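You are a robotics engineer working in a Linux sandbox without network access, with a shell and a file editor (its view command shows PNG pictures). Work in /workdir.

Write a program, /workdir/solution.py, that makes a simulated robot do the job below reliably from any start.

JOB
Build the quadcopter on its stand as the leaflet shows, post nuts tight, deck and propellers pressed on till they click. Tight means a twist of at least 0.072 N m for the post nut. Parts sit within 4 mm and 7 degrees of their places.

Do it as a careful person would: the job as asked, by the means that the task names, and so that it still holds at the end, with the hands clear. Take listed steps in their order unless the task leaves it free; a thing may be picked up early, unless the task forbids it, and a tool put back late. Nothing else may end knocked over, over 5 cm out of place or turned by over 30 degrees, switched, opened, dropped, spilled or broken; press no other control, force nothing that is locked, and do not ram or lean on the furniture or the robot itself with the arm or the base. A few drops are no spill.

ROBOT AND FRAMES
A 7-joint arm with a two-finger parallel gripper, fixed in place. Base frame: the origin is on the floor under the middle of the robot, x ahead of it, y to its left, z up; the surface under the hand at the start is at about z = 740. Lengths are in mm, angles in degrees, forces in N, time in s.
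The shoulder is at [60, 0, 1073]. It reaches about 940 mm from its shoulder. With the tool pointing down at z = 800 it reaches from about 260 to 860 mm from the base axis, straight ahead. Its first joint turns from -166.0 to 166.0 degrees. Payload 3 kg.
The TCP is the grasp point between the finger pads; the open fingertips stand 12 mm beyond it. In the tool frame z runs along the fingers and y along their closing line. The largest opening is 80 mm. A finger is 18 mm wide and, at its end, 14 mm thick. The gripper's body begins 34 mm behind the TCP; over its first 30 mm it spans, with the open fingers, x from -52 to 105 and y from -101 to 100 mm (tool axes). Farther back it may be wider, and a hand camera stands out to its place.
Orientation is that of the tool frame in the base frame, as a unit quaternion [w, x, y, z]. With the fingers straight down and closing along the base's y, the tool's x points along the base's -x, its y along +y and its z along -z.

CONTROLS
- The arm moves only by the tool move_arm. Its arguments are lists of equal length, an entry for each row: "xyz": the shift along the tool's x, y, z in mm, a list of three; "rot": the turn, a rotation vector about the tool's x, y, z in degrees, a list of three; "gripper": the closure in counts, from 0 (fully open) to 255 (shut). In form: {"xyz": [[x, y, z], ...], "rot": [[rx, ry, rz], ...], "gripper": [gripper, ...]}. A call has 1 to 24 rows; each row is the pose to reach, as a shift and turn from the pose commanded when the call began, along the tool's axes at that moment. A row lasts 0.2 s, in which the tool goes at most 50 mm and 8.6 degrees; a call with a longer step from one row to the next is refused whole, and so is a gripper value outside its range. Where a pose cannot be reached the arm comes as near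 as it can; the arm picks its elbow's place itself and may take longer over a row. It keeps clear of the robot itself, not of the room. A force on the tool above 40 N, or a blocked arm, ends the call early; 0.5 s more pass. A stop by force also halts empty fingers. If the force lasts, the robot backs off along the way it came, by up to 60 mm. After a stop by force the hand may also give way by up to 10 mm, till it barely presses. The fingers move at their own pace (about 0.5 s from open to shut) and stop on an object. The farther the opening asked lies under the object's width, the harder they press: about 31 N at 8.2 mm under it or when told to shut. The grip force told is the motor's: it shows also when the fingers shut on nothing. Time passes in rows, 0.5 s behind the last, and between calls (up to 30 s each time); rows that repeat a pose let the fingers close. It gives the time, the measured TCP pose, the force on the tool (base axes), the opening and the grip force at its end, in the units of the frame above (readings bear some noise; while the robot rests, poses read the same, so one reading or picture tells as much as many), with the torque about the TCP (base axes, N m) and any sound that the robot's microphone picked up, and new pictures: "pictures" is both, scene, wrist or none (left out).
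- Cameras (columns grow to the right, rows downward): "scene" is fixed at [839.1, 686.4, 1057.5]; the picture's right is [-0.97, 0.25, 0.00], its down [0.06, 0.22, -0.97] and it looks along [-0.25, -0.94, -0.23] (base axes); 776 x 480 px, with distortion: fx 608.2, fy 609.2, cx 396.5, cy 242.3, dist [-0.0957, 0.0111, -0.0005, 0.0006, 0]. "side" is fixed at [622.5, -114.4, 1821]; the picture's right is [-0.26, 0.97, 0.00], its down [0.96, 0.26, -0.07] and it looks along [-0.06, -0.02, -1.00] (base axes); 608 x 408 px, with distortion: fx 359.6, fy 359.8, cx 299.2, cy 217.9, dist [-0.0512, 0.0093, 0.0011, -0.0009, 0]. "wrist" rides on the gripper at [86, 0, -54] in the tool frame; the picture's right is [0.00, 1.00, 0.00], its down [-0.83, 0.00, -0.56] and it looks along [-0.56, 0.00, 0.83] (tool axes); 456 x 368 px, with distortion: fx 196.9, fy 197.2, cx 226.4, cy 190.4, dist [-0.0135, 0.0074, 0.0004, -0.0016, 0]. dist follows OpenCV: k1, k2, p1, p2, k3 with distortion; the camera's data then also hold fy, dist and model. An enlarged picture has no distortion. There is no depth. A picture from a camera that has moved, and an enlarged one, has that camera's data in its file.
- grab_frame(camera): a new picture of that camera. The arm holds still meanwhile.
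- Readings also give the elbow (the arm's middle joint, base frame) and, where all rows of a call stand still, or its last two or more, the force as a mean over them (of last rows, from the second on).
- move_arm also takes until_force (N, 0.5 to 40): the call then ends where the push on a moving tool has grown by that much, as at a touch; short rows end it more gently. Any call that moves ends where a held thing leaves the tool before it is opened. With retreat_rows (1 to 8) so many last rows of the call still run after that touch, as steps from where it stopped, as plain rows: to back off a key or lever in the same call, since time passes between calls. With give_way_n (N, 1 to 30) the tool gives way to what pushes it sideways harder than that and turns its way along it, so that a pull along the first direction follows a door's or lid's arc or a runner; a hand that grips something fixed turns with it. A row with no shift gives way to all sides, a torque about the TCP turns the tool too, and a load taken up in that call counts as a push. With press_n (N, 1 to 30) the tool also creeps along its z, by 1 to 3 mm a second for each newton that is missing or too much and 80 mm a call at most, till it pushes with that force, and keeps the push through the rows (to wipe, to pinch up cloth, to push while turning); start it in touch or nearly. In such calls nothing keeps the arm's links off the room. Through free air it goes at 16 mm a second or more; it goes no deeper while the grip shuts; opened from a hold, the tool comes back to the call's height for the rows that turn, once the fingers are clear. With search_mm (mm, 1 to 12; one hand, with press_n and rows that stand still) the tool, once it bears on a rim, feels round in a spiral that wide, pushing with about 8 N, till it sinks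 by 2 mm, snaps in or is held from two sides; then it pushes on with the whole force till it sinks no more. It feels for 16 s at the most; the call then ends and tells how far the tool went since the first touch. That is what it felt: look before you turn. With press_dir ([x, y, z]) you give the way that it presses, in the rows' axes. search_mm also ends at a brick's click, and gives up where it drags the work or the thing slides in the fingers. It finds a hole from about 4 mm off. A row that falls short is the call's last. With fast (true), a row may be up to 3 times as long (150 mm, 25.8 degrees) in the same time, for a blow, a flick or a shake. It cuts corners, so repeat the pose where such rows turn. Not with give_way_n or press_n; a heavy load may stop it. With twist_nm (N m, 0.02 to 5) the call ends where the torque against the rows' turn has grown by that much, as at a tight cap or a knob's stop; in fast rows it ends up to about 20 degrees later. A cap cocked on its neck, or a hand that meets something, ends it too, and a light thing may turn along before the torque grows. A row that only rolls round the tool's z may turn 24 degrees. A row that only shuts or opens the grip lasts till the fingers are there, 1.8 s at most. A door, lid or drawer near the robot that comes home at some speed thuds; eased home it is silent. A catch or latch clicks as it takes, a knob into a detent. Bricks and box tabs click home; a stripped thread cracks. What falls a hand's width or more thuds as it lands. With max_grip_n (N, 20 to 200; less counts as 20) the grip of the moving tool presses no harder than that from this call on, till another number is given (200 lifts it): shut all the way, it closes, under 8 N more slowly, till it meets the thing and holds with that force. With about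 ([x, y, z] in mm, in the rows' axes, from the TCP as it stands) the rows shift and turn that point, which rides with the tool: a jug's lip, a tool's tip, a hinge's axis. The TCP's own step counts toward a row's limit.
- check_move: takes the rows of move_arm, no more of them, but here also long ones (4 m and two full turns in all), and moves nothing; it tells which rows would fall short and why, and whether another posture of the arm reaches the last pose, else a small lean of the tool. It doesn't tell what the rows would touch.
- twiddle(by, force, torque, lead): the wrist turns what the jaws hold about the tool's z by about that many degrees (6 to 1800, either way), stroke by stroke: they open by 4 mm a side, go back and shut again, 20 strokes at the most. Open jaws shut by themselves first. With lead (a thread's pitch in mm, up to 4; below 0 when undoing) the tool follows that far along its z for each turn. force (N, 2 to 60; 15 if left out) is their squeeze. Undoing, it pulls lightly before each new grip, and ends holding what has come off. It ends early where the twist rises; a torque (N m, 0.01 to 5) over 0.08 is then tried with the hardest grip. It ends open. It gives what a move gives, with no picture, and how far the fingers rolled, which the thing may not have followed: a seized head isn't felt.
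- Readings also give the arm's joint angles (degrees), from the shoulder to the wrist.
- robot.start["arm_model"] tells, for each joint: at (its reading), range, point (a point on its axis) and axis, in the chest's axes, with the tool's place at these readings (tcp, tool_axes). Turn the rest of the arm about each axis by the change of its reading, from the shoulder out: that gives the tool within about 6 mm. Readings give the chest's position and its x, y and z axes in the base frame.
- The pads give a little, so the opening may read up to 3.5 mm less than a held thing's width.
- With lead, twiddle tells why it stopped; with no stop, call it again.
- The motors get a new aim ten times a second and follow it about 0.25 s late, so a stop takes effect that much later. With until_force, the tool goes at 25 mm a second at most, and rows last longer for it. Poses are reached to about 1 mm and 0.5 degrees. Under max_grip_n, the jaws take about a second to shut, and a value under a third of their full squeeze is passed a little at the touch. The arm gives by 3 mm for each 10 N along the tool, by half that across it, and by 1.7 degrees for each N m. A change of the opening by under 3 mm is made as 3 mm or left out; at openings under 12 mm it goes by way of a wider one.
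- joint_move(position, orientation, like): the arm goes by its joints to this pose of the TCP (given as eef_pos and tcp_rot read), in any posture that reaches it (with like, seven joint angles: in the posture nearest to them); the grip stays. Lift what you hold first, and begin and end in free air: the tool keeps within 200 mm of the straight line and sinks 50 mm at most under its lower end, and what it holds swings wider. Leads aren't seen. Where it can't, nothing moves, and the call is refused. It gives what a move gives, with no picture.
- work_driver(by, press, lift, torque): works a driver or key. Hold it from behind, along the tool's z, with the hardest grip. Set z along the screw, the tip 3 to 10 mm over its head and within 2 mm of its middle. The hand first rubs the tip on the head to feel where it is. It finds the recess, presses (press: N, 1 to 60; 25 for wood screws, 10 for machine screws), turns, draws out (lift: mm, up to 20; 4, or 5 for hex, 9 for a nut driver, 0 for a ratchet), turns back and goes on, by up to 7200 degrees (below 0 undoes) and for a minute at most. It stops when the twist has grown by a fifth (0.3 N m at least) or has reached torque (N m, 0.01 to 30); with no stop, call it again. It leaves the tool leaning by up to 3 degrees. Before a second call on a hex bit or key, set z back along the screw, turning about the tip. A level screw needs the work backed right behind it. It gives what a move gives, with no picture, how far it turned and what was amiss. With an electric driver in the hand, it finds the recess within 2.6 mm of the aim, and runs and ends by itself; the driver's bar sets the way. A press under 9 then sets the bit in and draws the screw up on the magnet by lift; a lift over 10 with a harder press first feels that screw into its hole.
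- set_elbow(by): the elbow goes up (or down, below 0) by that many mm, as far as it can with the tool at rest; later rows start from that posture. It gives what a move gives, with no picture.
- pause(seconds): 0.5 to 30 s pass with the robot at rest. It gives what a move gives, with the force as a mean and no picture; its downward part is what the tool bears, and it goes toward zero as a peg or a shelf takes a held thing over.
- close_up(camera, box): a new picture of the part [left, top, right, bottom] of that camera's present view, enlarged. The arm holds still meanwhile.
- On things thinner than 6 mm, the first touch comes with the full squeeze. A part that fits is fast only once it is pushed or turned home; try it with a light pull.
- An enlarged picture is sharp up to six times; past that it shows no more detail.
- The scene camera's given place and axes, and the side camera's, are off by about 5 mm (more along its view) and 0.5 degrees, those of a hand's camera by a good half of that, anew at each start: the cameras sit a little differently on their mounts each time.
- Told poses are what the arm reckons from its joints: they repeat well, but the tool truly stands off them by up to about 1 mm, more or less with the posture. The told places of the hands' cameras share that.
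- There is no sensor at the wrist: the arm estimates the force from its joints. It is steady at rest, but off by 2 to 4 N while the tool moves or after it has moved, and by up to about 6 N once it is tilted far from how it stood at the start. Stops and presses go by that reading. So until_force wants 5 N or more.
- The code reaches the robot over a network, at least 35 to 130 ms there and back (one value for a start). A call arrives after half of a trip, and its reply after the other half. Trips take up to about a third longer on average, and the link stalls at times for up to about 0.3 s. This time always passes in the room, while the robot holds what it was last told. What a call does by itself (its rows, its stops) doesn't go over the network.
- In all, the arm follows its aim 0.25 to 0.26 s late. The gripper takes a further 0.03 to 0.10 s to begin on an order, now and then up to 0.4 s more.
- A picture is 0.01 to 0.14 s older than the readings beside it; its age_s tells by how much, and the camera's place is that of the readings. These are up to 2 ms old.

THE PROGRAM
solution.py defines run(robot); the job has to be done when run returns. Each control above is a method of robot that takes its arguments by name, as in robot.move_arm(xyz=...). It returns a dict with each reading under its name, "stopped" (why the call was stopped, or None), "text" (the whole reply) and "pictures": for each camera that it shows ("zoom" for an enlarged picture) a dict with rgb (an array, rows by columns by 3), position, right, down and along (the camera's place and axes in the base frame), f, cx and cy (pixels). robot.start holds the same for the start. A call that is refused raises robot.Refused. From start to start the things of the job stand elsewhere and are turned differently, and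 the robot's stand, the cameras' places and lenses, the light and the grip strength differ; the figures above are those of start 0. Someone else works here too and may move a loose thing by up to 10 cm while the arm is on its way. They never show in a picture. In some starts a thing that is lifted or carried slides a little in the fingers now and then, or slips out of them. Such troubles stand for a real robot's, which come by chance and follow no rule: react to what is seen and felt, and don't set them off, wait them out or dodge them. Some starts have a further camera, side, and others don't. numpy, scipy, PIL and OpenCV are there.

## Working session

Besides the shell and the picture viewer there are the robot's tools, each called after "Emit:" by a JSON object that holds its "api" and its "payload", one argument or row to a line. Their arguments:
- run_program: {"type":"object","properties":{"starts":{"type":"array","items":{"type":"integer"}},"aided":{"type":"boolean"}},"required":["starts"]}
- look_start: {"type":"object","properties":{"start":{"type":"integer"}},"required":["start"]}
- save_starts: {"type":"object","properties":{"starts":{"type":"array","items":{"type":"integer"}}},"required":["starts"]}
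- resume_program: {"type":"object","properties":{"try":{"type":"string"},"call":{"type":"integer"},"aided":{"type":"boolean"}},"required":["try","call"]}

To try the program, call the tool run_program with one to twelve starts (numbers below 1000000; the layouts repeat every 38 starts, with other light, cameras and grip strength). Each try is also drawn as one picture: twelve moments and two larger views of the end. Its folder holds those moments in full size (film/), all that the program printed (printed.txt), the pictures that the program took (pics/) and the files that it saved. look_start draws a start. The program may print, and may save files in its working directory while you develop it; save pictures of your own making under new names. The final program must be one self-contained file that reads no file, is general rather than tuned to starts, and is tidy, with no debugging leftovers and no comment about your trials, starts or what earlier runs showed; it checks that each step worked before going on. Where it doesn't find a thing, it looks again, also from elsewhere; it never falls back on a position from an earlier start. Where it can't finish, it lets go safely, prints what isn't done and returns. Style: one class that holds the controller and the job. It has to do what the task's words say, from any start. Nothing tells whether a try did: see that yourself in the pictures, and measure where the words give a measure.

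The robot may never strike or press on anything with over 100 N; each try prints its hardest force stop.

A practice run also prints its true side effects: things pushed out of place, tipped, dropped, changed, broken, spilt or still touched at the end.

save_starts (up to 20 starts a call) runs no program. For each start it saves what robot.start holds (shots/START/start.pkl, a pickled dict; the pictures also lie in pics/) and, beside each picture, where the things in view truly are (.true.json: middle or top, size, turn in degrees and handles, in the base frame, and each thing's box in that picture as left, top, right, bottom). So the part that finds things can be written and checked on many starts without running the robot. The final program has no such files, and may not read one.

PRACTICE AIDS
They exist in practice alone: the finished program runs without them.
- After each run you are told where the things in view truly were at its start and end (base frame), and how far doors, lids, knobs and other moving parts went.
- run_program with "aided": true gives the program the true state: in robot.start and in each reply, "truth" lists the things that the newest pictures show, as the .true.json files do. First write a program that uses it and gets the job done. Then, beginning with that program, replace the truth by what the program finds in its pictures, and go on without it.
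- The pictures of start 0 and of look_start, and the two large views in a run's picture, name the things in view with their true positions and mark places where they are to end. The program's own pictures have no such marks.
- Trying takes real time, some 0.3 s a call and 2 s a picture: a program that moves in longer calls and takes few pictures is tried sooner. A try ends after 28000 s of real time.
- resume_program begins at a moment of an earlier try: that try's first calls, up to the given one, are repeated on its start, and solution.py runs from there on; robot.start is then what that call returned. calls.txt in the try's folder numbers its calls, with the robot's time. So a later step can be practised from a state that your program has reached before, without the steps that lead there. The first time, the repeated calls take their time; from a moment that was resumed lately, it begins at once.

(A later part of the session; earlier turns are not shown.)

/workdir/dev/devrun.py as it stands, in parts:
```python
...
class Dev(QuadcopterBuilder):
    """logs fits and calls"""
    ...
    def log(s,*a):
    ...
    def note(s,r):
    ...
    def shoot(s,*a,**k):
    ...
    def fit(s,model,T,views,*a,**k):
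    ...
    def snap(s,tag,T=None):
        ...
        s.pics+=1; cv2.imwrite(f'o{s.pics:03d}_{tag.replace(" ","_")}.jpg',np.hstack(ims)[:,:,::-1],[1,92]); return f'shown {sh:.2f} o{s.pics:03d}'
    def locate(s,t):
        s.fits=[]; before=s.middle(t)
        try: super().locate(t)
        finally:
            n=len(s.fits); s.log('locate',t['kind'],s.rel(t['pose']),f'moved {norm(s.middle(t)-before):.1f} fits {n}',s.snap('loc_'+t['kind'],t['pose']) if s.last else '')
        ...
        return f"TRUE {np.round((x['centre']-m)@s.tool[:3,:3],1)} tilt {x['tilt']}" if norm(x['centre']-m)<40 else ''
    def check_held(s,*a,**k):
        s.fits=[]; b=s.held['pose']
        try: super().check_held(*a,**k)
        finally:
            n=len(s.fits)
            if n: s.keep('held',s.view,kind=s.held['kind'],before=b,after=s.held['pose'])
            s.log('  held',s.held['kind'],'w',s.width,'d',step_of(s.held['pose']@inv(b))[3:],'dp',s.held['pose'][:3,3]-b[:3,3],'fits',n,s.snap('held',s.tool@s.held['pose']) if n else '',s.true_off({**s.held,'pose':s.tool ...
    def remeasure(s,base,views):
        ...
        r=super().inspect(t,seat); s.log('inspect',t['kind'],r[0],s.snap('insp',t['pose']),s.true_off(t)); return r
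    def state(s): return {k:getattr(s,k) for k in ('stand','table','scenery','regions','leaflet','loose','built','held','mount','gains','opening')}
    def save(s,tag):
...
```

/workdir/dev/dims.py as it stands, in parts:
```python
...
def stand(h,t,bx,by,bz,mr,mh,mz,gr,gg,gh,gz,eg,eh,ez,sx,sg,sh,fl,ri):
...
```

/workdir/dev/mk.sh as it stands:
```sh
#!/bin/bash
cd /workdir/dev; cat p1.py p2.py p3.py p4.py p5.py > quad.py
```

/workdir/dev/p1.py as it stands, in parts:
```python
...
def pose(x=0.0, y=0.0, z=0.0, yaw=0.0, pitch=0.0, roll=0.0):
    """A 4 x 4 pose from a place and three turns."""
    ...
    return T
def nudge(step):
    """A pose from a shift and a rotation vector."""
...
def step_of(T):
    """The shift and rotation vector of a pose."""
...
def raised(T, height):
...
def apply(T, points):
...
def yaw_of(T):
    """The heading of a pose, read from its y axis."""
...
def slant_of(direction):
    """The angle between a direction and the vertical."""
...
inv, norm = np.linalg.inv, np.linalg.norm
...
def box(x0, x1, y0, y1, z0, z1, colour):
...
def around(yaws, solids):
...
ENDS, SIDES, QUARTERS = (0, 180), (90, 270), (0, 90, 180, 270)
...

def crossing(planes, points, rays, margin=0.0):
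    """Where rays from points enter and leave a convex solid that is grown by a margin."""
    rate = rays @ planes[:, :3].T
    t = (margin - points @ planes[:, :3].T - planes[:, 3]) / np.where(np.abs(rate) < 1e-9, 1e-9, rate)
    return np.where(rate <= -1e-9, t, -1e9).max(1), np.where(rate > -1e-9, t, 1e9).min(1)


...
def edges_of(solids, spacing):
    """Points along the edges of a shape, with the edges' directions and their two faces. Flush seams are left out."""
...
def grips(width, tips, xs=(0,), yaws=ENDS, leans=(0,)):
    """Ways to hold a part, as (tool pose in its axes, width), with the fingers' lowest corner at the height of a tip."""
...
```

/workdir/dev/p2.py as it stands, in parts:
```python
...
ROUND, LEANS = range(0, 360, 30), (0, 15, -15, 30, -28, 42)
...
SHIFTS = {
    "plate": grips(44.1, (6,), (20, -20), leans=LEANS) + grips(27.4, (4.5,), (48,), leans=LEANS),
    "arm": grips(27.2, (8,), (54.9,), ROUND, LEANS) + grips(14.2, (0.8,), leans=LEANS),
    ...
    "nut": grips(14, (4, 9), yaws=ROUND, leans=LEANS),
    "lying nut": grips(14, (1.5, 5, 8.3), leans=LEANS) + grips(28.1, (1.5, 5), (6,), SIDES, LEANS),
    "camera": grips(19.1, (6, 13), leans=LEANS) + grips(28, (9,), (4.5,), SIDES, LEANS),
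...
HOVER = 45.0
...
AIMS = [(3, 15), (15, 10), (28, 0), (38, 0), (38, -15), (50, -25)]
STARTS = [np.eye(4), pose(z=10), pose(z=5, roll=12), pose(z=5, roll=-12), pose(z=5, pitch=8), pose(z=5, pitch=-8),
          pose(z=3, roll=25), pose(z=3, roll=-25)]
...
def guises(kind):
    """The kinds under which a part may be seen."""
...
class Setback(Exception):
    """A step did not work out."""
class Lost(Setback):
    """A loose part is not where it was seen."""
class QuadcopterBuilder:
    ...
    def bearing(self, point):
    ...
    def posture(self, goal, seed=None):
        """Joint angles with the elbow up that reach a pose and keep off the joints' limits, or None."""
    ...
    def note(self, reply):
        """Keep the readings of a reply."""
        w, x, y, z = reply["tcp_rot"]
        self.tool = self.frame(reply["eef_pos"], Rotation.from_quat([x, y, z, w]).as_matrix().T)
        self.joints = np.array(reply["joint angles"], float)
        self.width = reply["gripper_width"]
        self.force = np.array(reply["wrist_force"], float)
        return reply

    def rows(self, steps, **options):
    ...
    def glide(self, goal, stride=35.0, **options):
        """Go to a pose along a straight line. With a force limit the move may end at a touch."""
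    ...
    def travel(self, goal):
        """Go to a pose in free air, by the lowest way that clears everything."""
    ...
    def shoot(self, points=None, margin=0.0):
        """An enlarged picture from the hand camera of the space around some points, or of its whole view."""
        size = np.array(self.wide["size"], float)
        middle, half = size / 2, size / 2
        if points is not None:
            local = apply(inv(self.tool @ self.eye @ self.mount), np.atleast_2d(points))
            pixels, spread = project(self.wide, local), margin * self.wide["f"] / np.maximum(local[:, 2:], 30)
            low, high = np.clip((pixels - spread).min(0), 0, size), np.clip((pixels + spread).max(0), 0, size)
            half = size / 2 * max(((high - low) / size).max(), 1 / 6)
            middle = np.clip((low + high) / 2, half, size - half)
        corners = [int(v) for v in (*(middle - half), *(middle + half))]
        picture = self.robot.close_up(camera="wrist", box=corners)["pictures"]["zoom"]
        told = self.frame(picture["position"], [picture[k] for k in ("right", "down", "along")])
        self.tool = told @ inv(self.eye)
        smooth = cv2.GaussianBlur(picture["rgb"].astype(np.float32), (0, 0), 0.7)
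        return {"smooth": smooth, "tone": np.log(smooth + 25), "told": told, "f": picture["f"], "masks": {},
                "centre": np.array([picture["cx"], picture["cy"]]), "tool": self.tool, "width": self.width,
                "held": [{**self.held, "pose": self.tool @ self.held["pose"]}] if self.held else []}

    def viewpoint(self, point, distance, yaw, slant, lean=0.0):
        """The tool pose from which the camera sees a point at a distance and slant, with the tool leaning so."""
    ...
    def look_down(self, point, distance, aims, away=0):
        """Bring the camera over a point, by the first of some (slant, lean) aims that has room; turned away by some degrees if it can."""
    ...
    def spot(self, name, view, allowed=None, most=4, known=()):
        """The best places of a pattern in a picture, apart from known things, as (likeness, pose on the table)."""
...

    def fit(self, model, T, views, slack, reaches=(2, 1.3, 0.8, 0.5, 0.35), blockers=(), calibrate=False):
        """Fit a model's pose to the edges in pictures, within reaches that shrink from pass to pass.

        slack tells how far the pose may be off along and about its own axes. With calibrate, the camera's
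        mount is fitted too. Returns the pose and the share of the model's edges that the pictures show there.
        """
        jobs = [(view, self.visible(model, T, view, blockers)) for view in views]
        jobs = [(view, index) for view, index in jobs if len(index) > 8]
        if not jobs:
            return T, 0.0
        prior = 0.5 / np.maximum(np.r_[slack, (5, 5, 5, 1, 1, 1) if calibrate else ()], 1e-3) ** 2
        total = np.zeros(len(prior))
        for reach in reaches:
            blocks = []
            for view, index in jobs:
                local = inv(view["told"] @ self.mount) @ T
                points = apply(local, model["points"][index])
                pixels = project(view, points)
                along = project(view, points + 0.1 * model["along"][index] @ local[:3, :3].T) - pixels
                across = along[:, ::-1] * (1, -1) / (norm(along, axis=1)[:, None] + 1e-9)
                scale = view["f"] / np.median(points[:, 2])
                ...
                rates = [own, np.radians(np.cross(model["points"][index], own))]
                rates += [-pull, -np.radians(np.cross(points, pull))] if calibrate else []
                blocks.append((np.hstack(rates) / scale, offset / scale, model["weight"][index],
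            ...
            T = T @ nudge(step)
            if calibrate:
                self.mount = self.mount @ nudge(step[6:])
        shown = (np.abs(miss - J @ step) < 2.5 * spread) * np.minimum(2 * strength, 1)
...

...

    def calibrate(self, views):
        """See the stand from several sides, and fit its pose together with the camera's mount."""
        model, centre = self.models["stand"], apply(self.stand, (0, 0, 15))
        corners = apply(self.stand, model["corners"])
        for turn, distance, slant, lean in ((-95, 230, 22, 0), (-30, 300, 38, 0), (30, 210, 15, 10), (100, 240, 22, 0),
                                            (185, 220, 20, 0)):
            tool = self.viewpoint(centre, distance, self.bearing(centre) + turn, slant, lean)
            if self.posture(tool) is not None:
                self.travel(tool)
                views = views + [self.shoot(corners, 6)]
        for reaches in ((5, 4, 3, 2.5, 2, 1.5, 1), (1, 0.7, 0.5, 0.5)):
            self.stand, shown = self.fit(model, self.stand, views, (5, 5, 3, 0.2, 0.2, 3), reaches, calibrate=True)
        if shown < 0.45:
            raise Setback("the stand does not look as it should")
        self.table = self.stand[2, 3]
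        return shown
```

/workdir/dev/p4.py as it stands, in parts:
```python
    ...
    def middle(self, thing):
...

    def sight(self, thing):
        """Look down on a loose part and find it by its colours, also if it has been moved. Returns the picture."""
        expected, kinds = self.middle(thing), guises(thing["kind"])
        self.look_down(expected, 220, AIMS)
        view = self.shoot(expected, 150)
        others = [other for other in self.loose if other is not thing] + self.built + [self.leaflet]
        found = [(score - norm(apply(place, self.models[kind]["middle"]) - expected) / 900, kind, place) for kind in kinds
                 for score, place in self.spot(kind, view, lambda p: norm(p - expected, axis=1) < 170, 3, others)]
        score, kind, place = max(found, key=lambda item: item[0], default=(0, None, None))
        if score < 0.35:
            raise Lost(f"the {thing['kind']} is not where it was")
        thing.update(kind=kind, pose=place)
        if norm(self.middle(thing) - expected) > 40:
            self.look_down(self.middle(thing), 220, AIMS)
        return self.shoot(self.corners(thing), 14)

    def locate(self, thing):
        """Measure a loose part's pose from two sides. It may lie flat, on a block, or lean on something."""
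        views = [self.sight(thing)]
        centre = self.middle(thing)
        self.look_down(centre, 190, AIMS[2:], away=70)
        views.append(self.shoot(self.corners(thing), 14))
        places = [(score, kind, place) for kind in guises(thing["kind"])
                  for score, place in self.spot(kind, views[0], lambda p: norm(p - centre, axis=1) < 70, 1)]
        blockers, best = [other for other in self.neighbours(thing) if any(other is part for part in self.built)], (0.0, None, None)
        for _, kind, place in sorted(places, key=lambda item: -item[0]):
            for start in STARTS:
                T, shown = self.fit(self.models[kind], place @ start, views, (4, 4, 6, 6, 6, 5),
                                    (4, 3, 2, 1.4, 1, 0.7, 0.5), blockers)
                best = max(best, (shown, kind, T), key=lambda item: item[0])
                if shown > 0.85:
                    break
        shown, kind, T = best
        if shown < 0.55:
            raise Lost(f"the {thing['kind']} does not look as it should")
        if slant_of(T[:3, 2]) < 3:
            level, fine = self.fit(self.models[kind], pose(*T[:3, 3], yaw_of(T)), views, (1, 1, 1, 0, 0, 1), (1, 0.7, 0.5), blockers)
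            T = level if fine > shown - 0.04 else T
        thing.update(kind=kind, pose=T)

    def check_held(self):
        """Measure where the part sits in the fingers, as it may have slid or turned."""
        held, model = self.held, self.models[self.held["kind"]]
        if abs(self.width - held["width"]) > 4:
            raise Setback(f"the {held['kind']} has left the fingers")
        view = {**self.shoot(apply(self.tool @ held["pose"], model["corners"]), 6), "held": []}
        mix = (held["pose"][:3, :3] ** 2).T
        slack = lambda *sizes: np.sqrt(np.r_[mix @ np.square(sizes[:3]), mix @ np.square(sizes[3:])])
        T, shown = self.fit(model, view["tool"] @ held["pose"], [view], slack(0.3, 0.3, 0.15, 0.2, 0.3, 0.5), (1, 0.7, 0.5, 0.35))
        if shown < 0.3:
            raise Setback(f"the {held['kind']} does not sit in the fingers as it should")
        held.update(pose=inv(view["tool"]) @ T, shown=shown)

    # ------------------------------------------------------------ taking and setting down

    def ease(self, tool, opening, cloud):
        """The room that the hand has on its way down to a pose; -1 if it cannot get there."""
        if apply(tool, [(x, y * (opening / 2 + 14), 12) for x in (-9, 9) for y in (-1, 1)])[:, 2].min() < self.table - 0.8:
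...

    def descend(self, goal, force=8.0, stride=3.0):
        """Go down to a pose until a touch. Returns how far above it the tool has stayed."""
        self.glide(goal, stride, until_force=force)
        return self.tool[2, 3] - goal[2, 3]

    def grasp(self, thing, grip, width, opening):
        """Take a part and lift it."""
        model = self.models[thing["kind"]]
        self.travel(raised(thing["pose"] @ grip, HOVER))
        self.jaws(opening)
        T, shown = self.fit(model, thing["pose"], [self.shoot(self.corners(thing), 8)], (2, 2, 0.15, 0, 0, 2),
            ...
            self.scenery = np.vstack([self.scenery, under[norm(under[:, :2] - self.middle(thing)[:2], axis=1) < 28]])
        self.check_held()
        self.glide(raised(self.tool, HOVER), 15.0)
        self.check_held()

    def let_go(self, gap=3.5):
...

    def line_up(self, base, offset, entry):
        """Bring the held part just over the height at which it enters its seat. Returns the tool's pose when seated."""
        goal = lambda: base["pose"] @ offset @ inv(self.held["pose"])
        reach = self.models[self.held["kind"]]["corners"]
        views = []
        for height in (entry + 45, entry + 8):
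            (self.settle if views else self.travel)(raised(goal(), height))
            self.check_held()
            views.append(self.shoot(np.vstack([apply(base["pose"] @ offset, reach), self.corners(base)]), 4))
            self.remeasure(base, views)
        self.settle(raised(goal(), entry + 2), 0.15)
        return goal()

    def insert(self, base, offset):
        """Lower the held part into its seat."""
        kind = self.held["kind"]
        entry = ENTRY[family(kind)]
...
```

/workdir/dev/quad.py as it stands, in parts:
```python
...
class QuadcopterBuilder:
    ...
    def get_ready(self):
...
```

View /tmp/a.png

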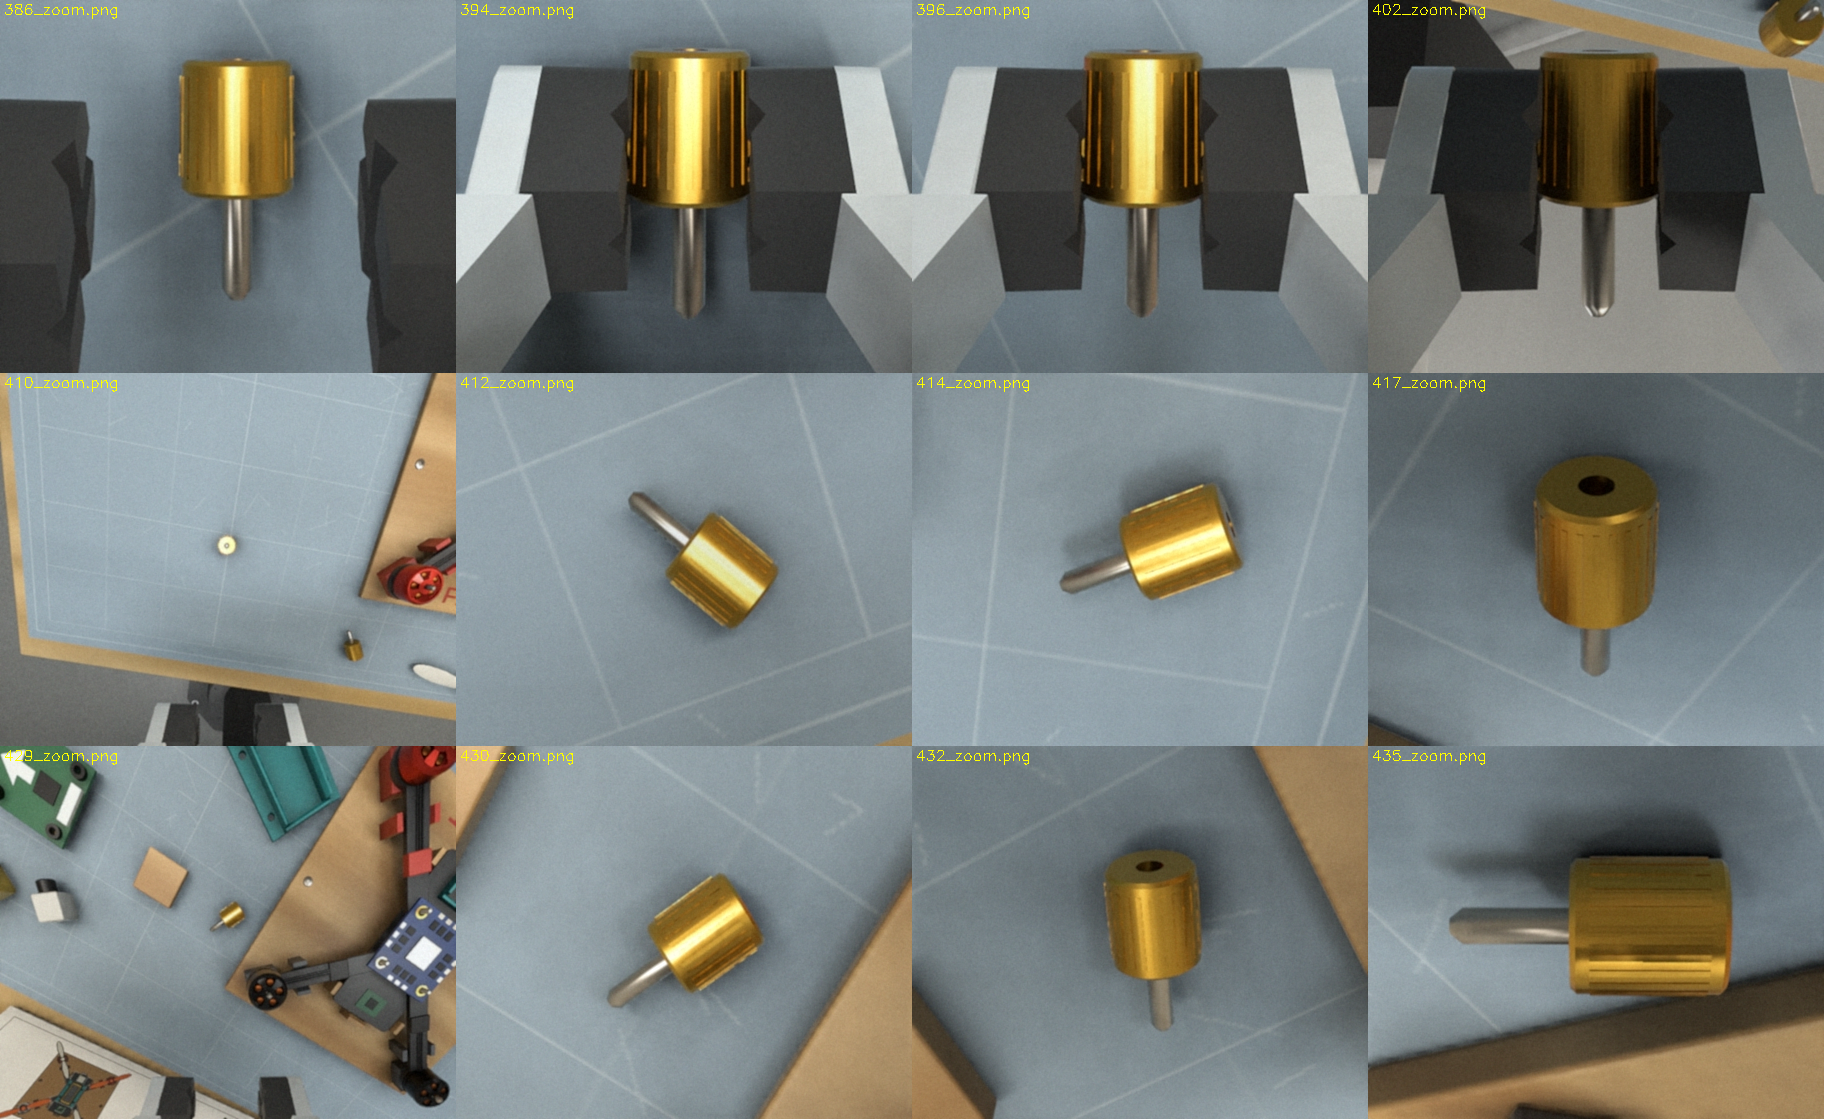

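```bash
cd /workdir/dev; cat > /tmp/ed.py <<'E'
def sub(f,a,b):
    f='/workdir/dev/'+f; s=open(f).read(); assert s.count(a)==1,(f,a,s.count(a)); open(f,'w').write(s.replace(a,b))
def method(f,name,new):
    import re
    f='/workdir/dev/'+f; s=open(f).read(); a=s.index(f'    def {name}(')
    m=re.search(r'\n\n(    def |    @|    # ---|\Z)',s[a:]); b=a+m.start()+1 if m else len(s)
    open(f,'w').write(s[:a]+new.strip('\n')+'\n'+s[b:] if new else s[:a]+s[b+1:])
E
cp /tmp/ed.py ed.py; ./py - <<'E'
from ed import *
sub('p1.py','''def crossing(''','''def pads_model():
    """The crisp edges of the black pads on the wide open fingers, in the tool's axes."""
    edges = edges_of(around(ENDS, box(-8.74, 8.74, 40, 49.39, -3.23, 12, None)), 0.5)
    crisp = (np.abs(edges["points"][:, 1]) > 42.5) & (np.abs(edges["along"][:, 0]) < 0.5) & (edges["points"][:, 0] > 0)
    return {**{key: values[crisp] for key, values in edges.items()}, "hulls": []}


def crossing(''')
sub('p2.py','''        self.force = np.array(reply["wrist_force"], float)
''','''        self.force = np.array(reply["wrist_force"], float)
        self.rested = False
''')
sub('p2.py','''        size = np.array(self.wide["size"], float)
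''','''        if not self.rested:
            self.note(self.robot.pause(seconds=1.0))
            self.rested = True
        size = np.array(self.wide["size"], float)
''')
sub('p2.py','''        self.tool = told @ inv(self.eye)
''','''        reading, self.tool = self.tool, told @ inv(self.eye)
''')
sub('p2.py','''"tool": self.tool, "width": self.width,
                "held"''','''"tool": self.tool, "reading": reading, "width": self.width,
                "held"''')
sub('p2.py','blockers=(), calibrate=False):','blockers=(), play=()):')
sub('p2.py','''With calibrate, the camera's
        mount is fitted too.''','''With such a play of the camera's
        mount, that is fitted too.''')
sub('p2.py','np.r_[slack, (5, 5, 5, 1, 1, 1) if calibrate else ()]','np.r_[slack, play]')
sub('p2.py','np.cross(points, pull))] if calibrate else []','np.cross(points, pull))] if play else []')
sub('p2.py','            if calibrate:\n','            if play:\n')
method('p2.py','calibrate','''
    def calibrate(self, views):
        """See the stand from several sides, and fit the camera's mount: its aim by the stand, its place by the fingers."""
        model, centre = self.models["stand"], apply(self.stand, (0, 0, 15))
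        corners = apply(self.stand, model["corners"])
        for turn, distance, slant, lean in ((-95, 230, 22, 0), (-30, 300, 38, 0), (30, 210, 15, 10), (100, 240, 22, 0),
                                            (185, 220, 20, 0)):
            tool = self.viewpoint(centre, distance, self.bearing(centre) + turn, slant, lean)
            if self.posture(tool) is not None:
                self.travel(tool)
                views = views + [self.shoot(corners, 6)]
        self.eye = self.eye @ nudge(np.mean([step_of(inv(view["reading"] @ self.eye) @ view["told"]) for view in views], axis=0))
        self.stand = self.fit(model, self.stand, views, (5, 5, 3, 0.2, 0.2, 3), (5, 4, 3, 2.5, 2, 1.5, 1), play=(5, 5, 5, 1, 1, 1))[0]
        pads, view = pads_model(), self.see_pads()
        for _ in range(3):
            T, shown = self.fit_pads(pads, view)
            self.mount = inv(view["told"]) @ view["tool"] @ inv(T) @ view["told"] @ self.mount
            self.stand, shown = self.fit(model, self.stand, views, (5, 5, 5, 0.2, 0.2, 3), (4, 3, 2, 1.5, 1, 0.7), play=(0, 0, 0, 1, 1, 1))
        if shown < 0.45:
            raise Setback("the stand does not look as it should")
        self.table = self.stand[2, 3]

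    def see_pads(self):
        self.look_down(self.stand[:3, 3], 170, [(50, 0), (40, 0), (28, 0)])
        return {**self.shoot(apply(self.tool, [(0, -50, 4), (0, 50, 4)]), 12), "width": 200}

    def fit_pads(self, pads, view):
        return max((self.fit(pads, view["tool"] @ pose(x, 0, z), [view], (3, 3, 3, 0.1, 0, 0.1), (2.5, 1.7, 1, 0.6, 0.4, 0.3))
                    for x, z in itertools.product((0, -2.5, 2.5), (0, -3, 3))), key=lambda item: item[1])
''')
sub('p2.py','''grips(14, (1.5, 5, 8.3), leans=LEANS)''','''grips(14, (1.5, 5), leans=LEANS)''')
sub('p2.py','''grips(44.1, (6,), (20, -20), leans=LEANS) + grips(27.4, (4.5,), (48,), leans=LEANS),''','''(grips(55.8, (-3, 0.2), (0, 24, -24, 45, -45), leans=LEANS) + grips(44.1, (6,), (20, -20), leans=LEANS)
              + [(pose(yaw=90) @ grip, width) for grip, width in grips(44.1, (6,), (20, -20), leans=LEANS)]
              + grips(27.4, (4.5,), (48,), leans=LEANS) + grips(27.4, (4.5,), (48,), SIDES, LEANS)),''')

method('p4.py','sight','''
    def sight(self, thing):
        """Look down on a loose part; if it has been moved, find it by its colours. Returns a picture of it."""
        expected = self.middle(thing)
        others = [other for other in self.loose if other is not thing]
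        for aims, away in ((AIMS, 0), (AIMS[2:], 90)):
            self.look_down(expected, 220, aims, away)
            view = self.shoot(self.corners(thing), 14)
            place, shown = self.fit(self.models[thing["kind"]], thing["pose"], [view], (4, 4, 1, 1, 1, 4), (4, 3, 2, 1.4, 1, 0.7))
            if shown > 0.75:
                thing["pose"] = place
                return view
            found = [(score, {"kind": kind, "pose": place}) for kind in guises(thing["kind"]) for score, place in
                     self.spot(kind, self.shoot(expected, 150) if kind == guises(kind)[0] else self.view_, lambda p: norm(p - expected, axis=1) < 170, 3,
                               others + self.built + [self.leaflet])]
''')
s=open('p4.py').read()
a=s.index('            found = [(score, {"kind": kind'); b=s.index('    def locate(')
s=s[:a]+'''            view = self.shoot(expected, 150)
            found = [{"kind": kind, "pose": place, "score": score} for kind in guises(thing["kind"])
                     for score, place in self.spot(kind, view, lambda p: norm(p - expected, axis=1) < 170, 3,
                                                   others + self.built + [self.leaflet]) if score > 0.35]
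            found = [item for item in found if all(norm(self.middle(item) - self.middle(other)) > 14 for other in others)]
            if found:
                thing.update(max(found, key=lambda item: item["score"] - norm(self.middle(item) - expected) / 900))
                if norm(self.middle(thing) - expected) > 40:
                    self.look_down(self.middle(thing), 220, aims)
                return self.shoot(self.corners(thing), 14)
        raise Lost(f"the {thing['kind']} is not where it was")

'''+s[b:]
open('p4.py','w').write(s)
method('p4.py','locate','''
    def locate(self, thing):
        """Measure a loose part's pose from two sides. It may lie flat, on a block, or lean on something."""
        views = [self.sight(thing)]
        centre = self.middle(thing)
        self.look_down(centre, 190, AIMS[2:], away=70)
        views.append(self.shoot(self.corners(thing), 14))
        places = [(kind, place) for kind in guises(thing["kind"])
                  for _, place in self.spot(kind, views[0], lambda p: norm(p - centre, axis=1) < 70, 1)]
        guesses = [(thing["kind"], thing["pose"])] + [(kind, place @ start) for start in STARTS for kind, place in places]
        blockers, best = [other for other in self.built if norm(self.middle(other) - centre) < 130], (0.0, None, None)
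        for kind, guess in guesses:
            T, shown = self.fit(self.models[kind], guess, views, (4, 4, 6, 6, 6, 5), (4, 3, 2, 1.4, 1, 0.7, 0.5), blockers)
            best = max(best, (shown, kind, T), key=lambda item: item[0])
            if shown > 0.88:
                break
        shown, kind, T = best
        if shown < 0.55:
            raise Lost(f"the {thing['kind']} does not look as it should")
        if kind == "lying nut":
            T = T @ pose(z=7) @ pose(roll=-np.degrees(np.arctan2(T[2, 1], T[2, 2]))) @ pose(z=-7)
        if slant_of(T[:3, 2]) < 4:
            level, fine = self.fit(self.models[kind], pose(*T[:3, 3], yaw_of(T)), views, (1, 1, 1, 0, 0, 1), (1.5, 1, 0.7, 0.5), blockers)
            T = level if fine > shown - 0.06 else T
        thing.update(kind=kind, pose=T)
''')
method('p4.py','check_held','''
    def check_held(self):
        """Measure where the part sits in the fingers, as it may have slid or turned."""
        held, model = self.held, self.models[self.held["kind"]]
        view = {**self.shoot(apply(self.tool @ held["pose"], model["corners"]), 8), "held": []}
        mix = (held["pose"][:3, :3] ** 2).T
        slack = lambda *sizes: np.sqrt(np.r_[mix @ np.square(sizes[:3]), mix @ np.square(sizes[3:])])
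        T, shown = self.fit(model, view["tool"] @ held["pose"], [view], slack(1, 1, 0.3, 0.5, 0.7, 1.5), (1.5, 1, 0.7, 0.5, 0.35))
        if shown < 0.75:
            slid = max((self.fit(model, view["tool"] @ pose(x, 0, z + 6, 0, turn) @ pose(z=-6) @ held["pose"], [view],
                                 slack(3, 1, 3, 0.5, 8, 1.5), (3, 2, 1.4, 1, 0.7, 0.5, 0.35))
                        for x, z, turn in itertools.product((0, -3, 3), (0, 3.5), (0, -6, 6, -14, 14, -26, 26))), key=lambda item: item[1])
            T, shown = slid if slid[1] > shown + 0.12 else (T, shown)
        if shown < 0.4:
            raise Setback(f"the {held['kind']} does not sit in the fingers as it should")
        held["pose"] = inv(view["tool"]) @ T
''')
method('p4.py','descend','''
    def descend(self, goal, force=8.0, stride=3.0):
        """Go down to a pose until a touch. Returns how far above it the tool has stayed."""
        for _ in range(2):
            stopped = self.glide(goal, stride, until_force=force)["stopped"]
            left = self.tool[2, 3] - goal[2, 3]
            if stopped or left < 0.4:
                break
        return left
''')
sub('p4.py','''        self.check_held()
        self.glide(raised(self.tool, HOVER), 15.0)
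        self.check_held()
''','''        self.check_held()
        self.glide(raised(self.tool, HOVER), 15.0)
''')
method('p4.py','line_up','''
    def line_up(self, base, offset, entry):
        """Bring the held part just over the height at which it enters its seat. Returns the tool's pose when seated."""
        goal = lambda: base["pose"] @ offset @ inv(self.held["pose"])
        scene = np.vstack([apply(base["pose"] @ offset, self.models[self.held["kind"]]["corners"]), self.corners(base)])
        self.travel(raised(goal(), entry + 45))
        for look in range(6):
            if look < 2:
                self.check_held()
            self.remeasure(base, [self.shoot(scene, 4)])
            miss = step_of(inv(self.tool) @ raised(goal(), entry + 3))
            if norm(miss[:2]) < 0.35 and abs(miss[2]) < 1.5 and norm(miss[3:]) < 0.5:
                break
            self.glide(raised(goal(), entry + 3), 12.0)
        return goal()
''')
E
./mk.sh; cat >> devrun.py <<'E'
_fp=Dev.fit_pads
def fit_pads(s,p,v):
    s.fits=[]; r=_fp(s,p,v); s.log('pads',step_of(inv(v['tool'])@r[0]),s.snap('pads',r[0]),'mount',step_of(s.mount),'table',s.stand[2,3]); return r
Dev.fit_pads=fit_pads
E
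cat > ../solution.py <<'E'
import sys; sys.path.insert(0,'/workdir/dev')
from devrun import *
def run(robot):
    b=Dev(robot)
    b.get_ready(); b.save('ready'); b.log(len(b.loose),b.table,step_of(b.eye))
    pickle.dump(b.view,open('v.pkl','wb'))
E
sed -i "s/'mount','gains','opening')/'mount','gains','opening','eye')/" devrun.py
```

```text
(no output)
```

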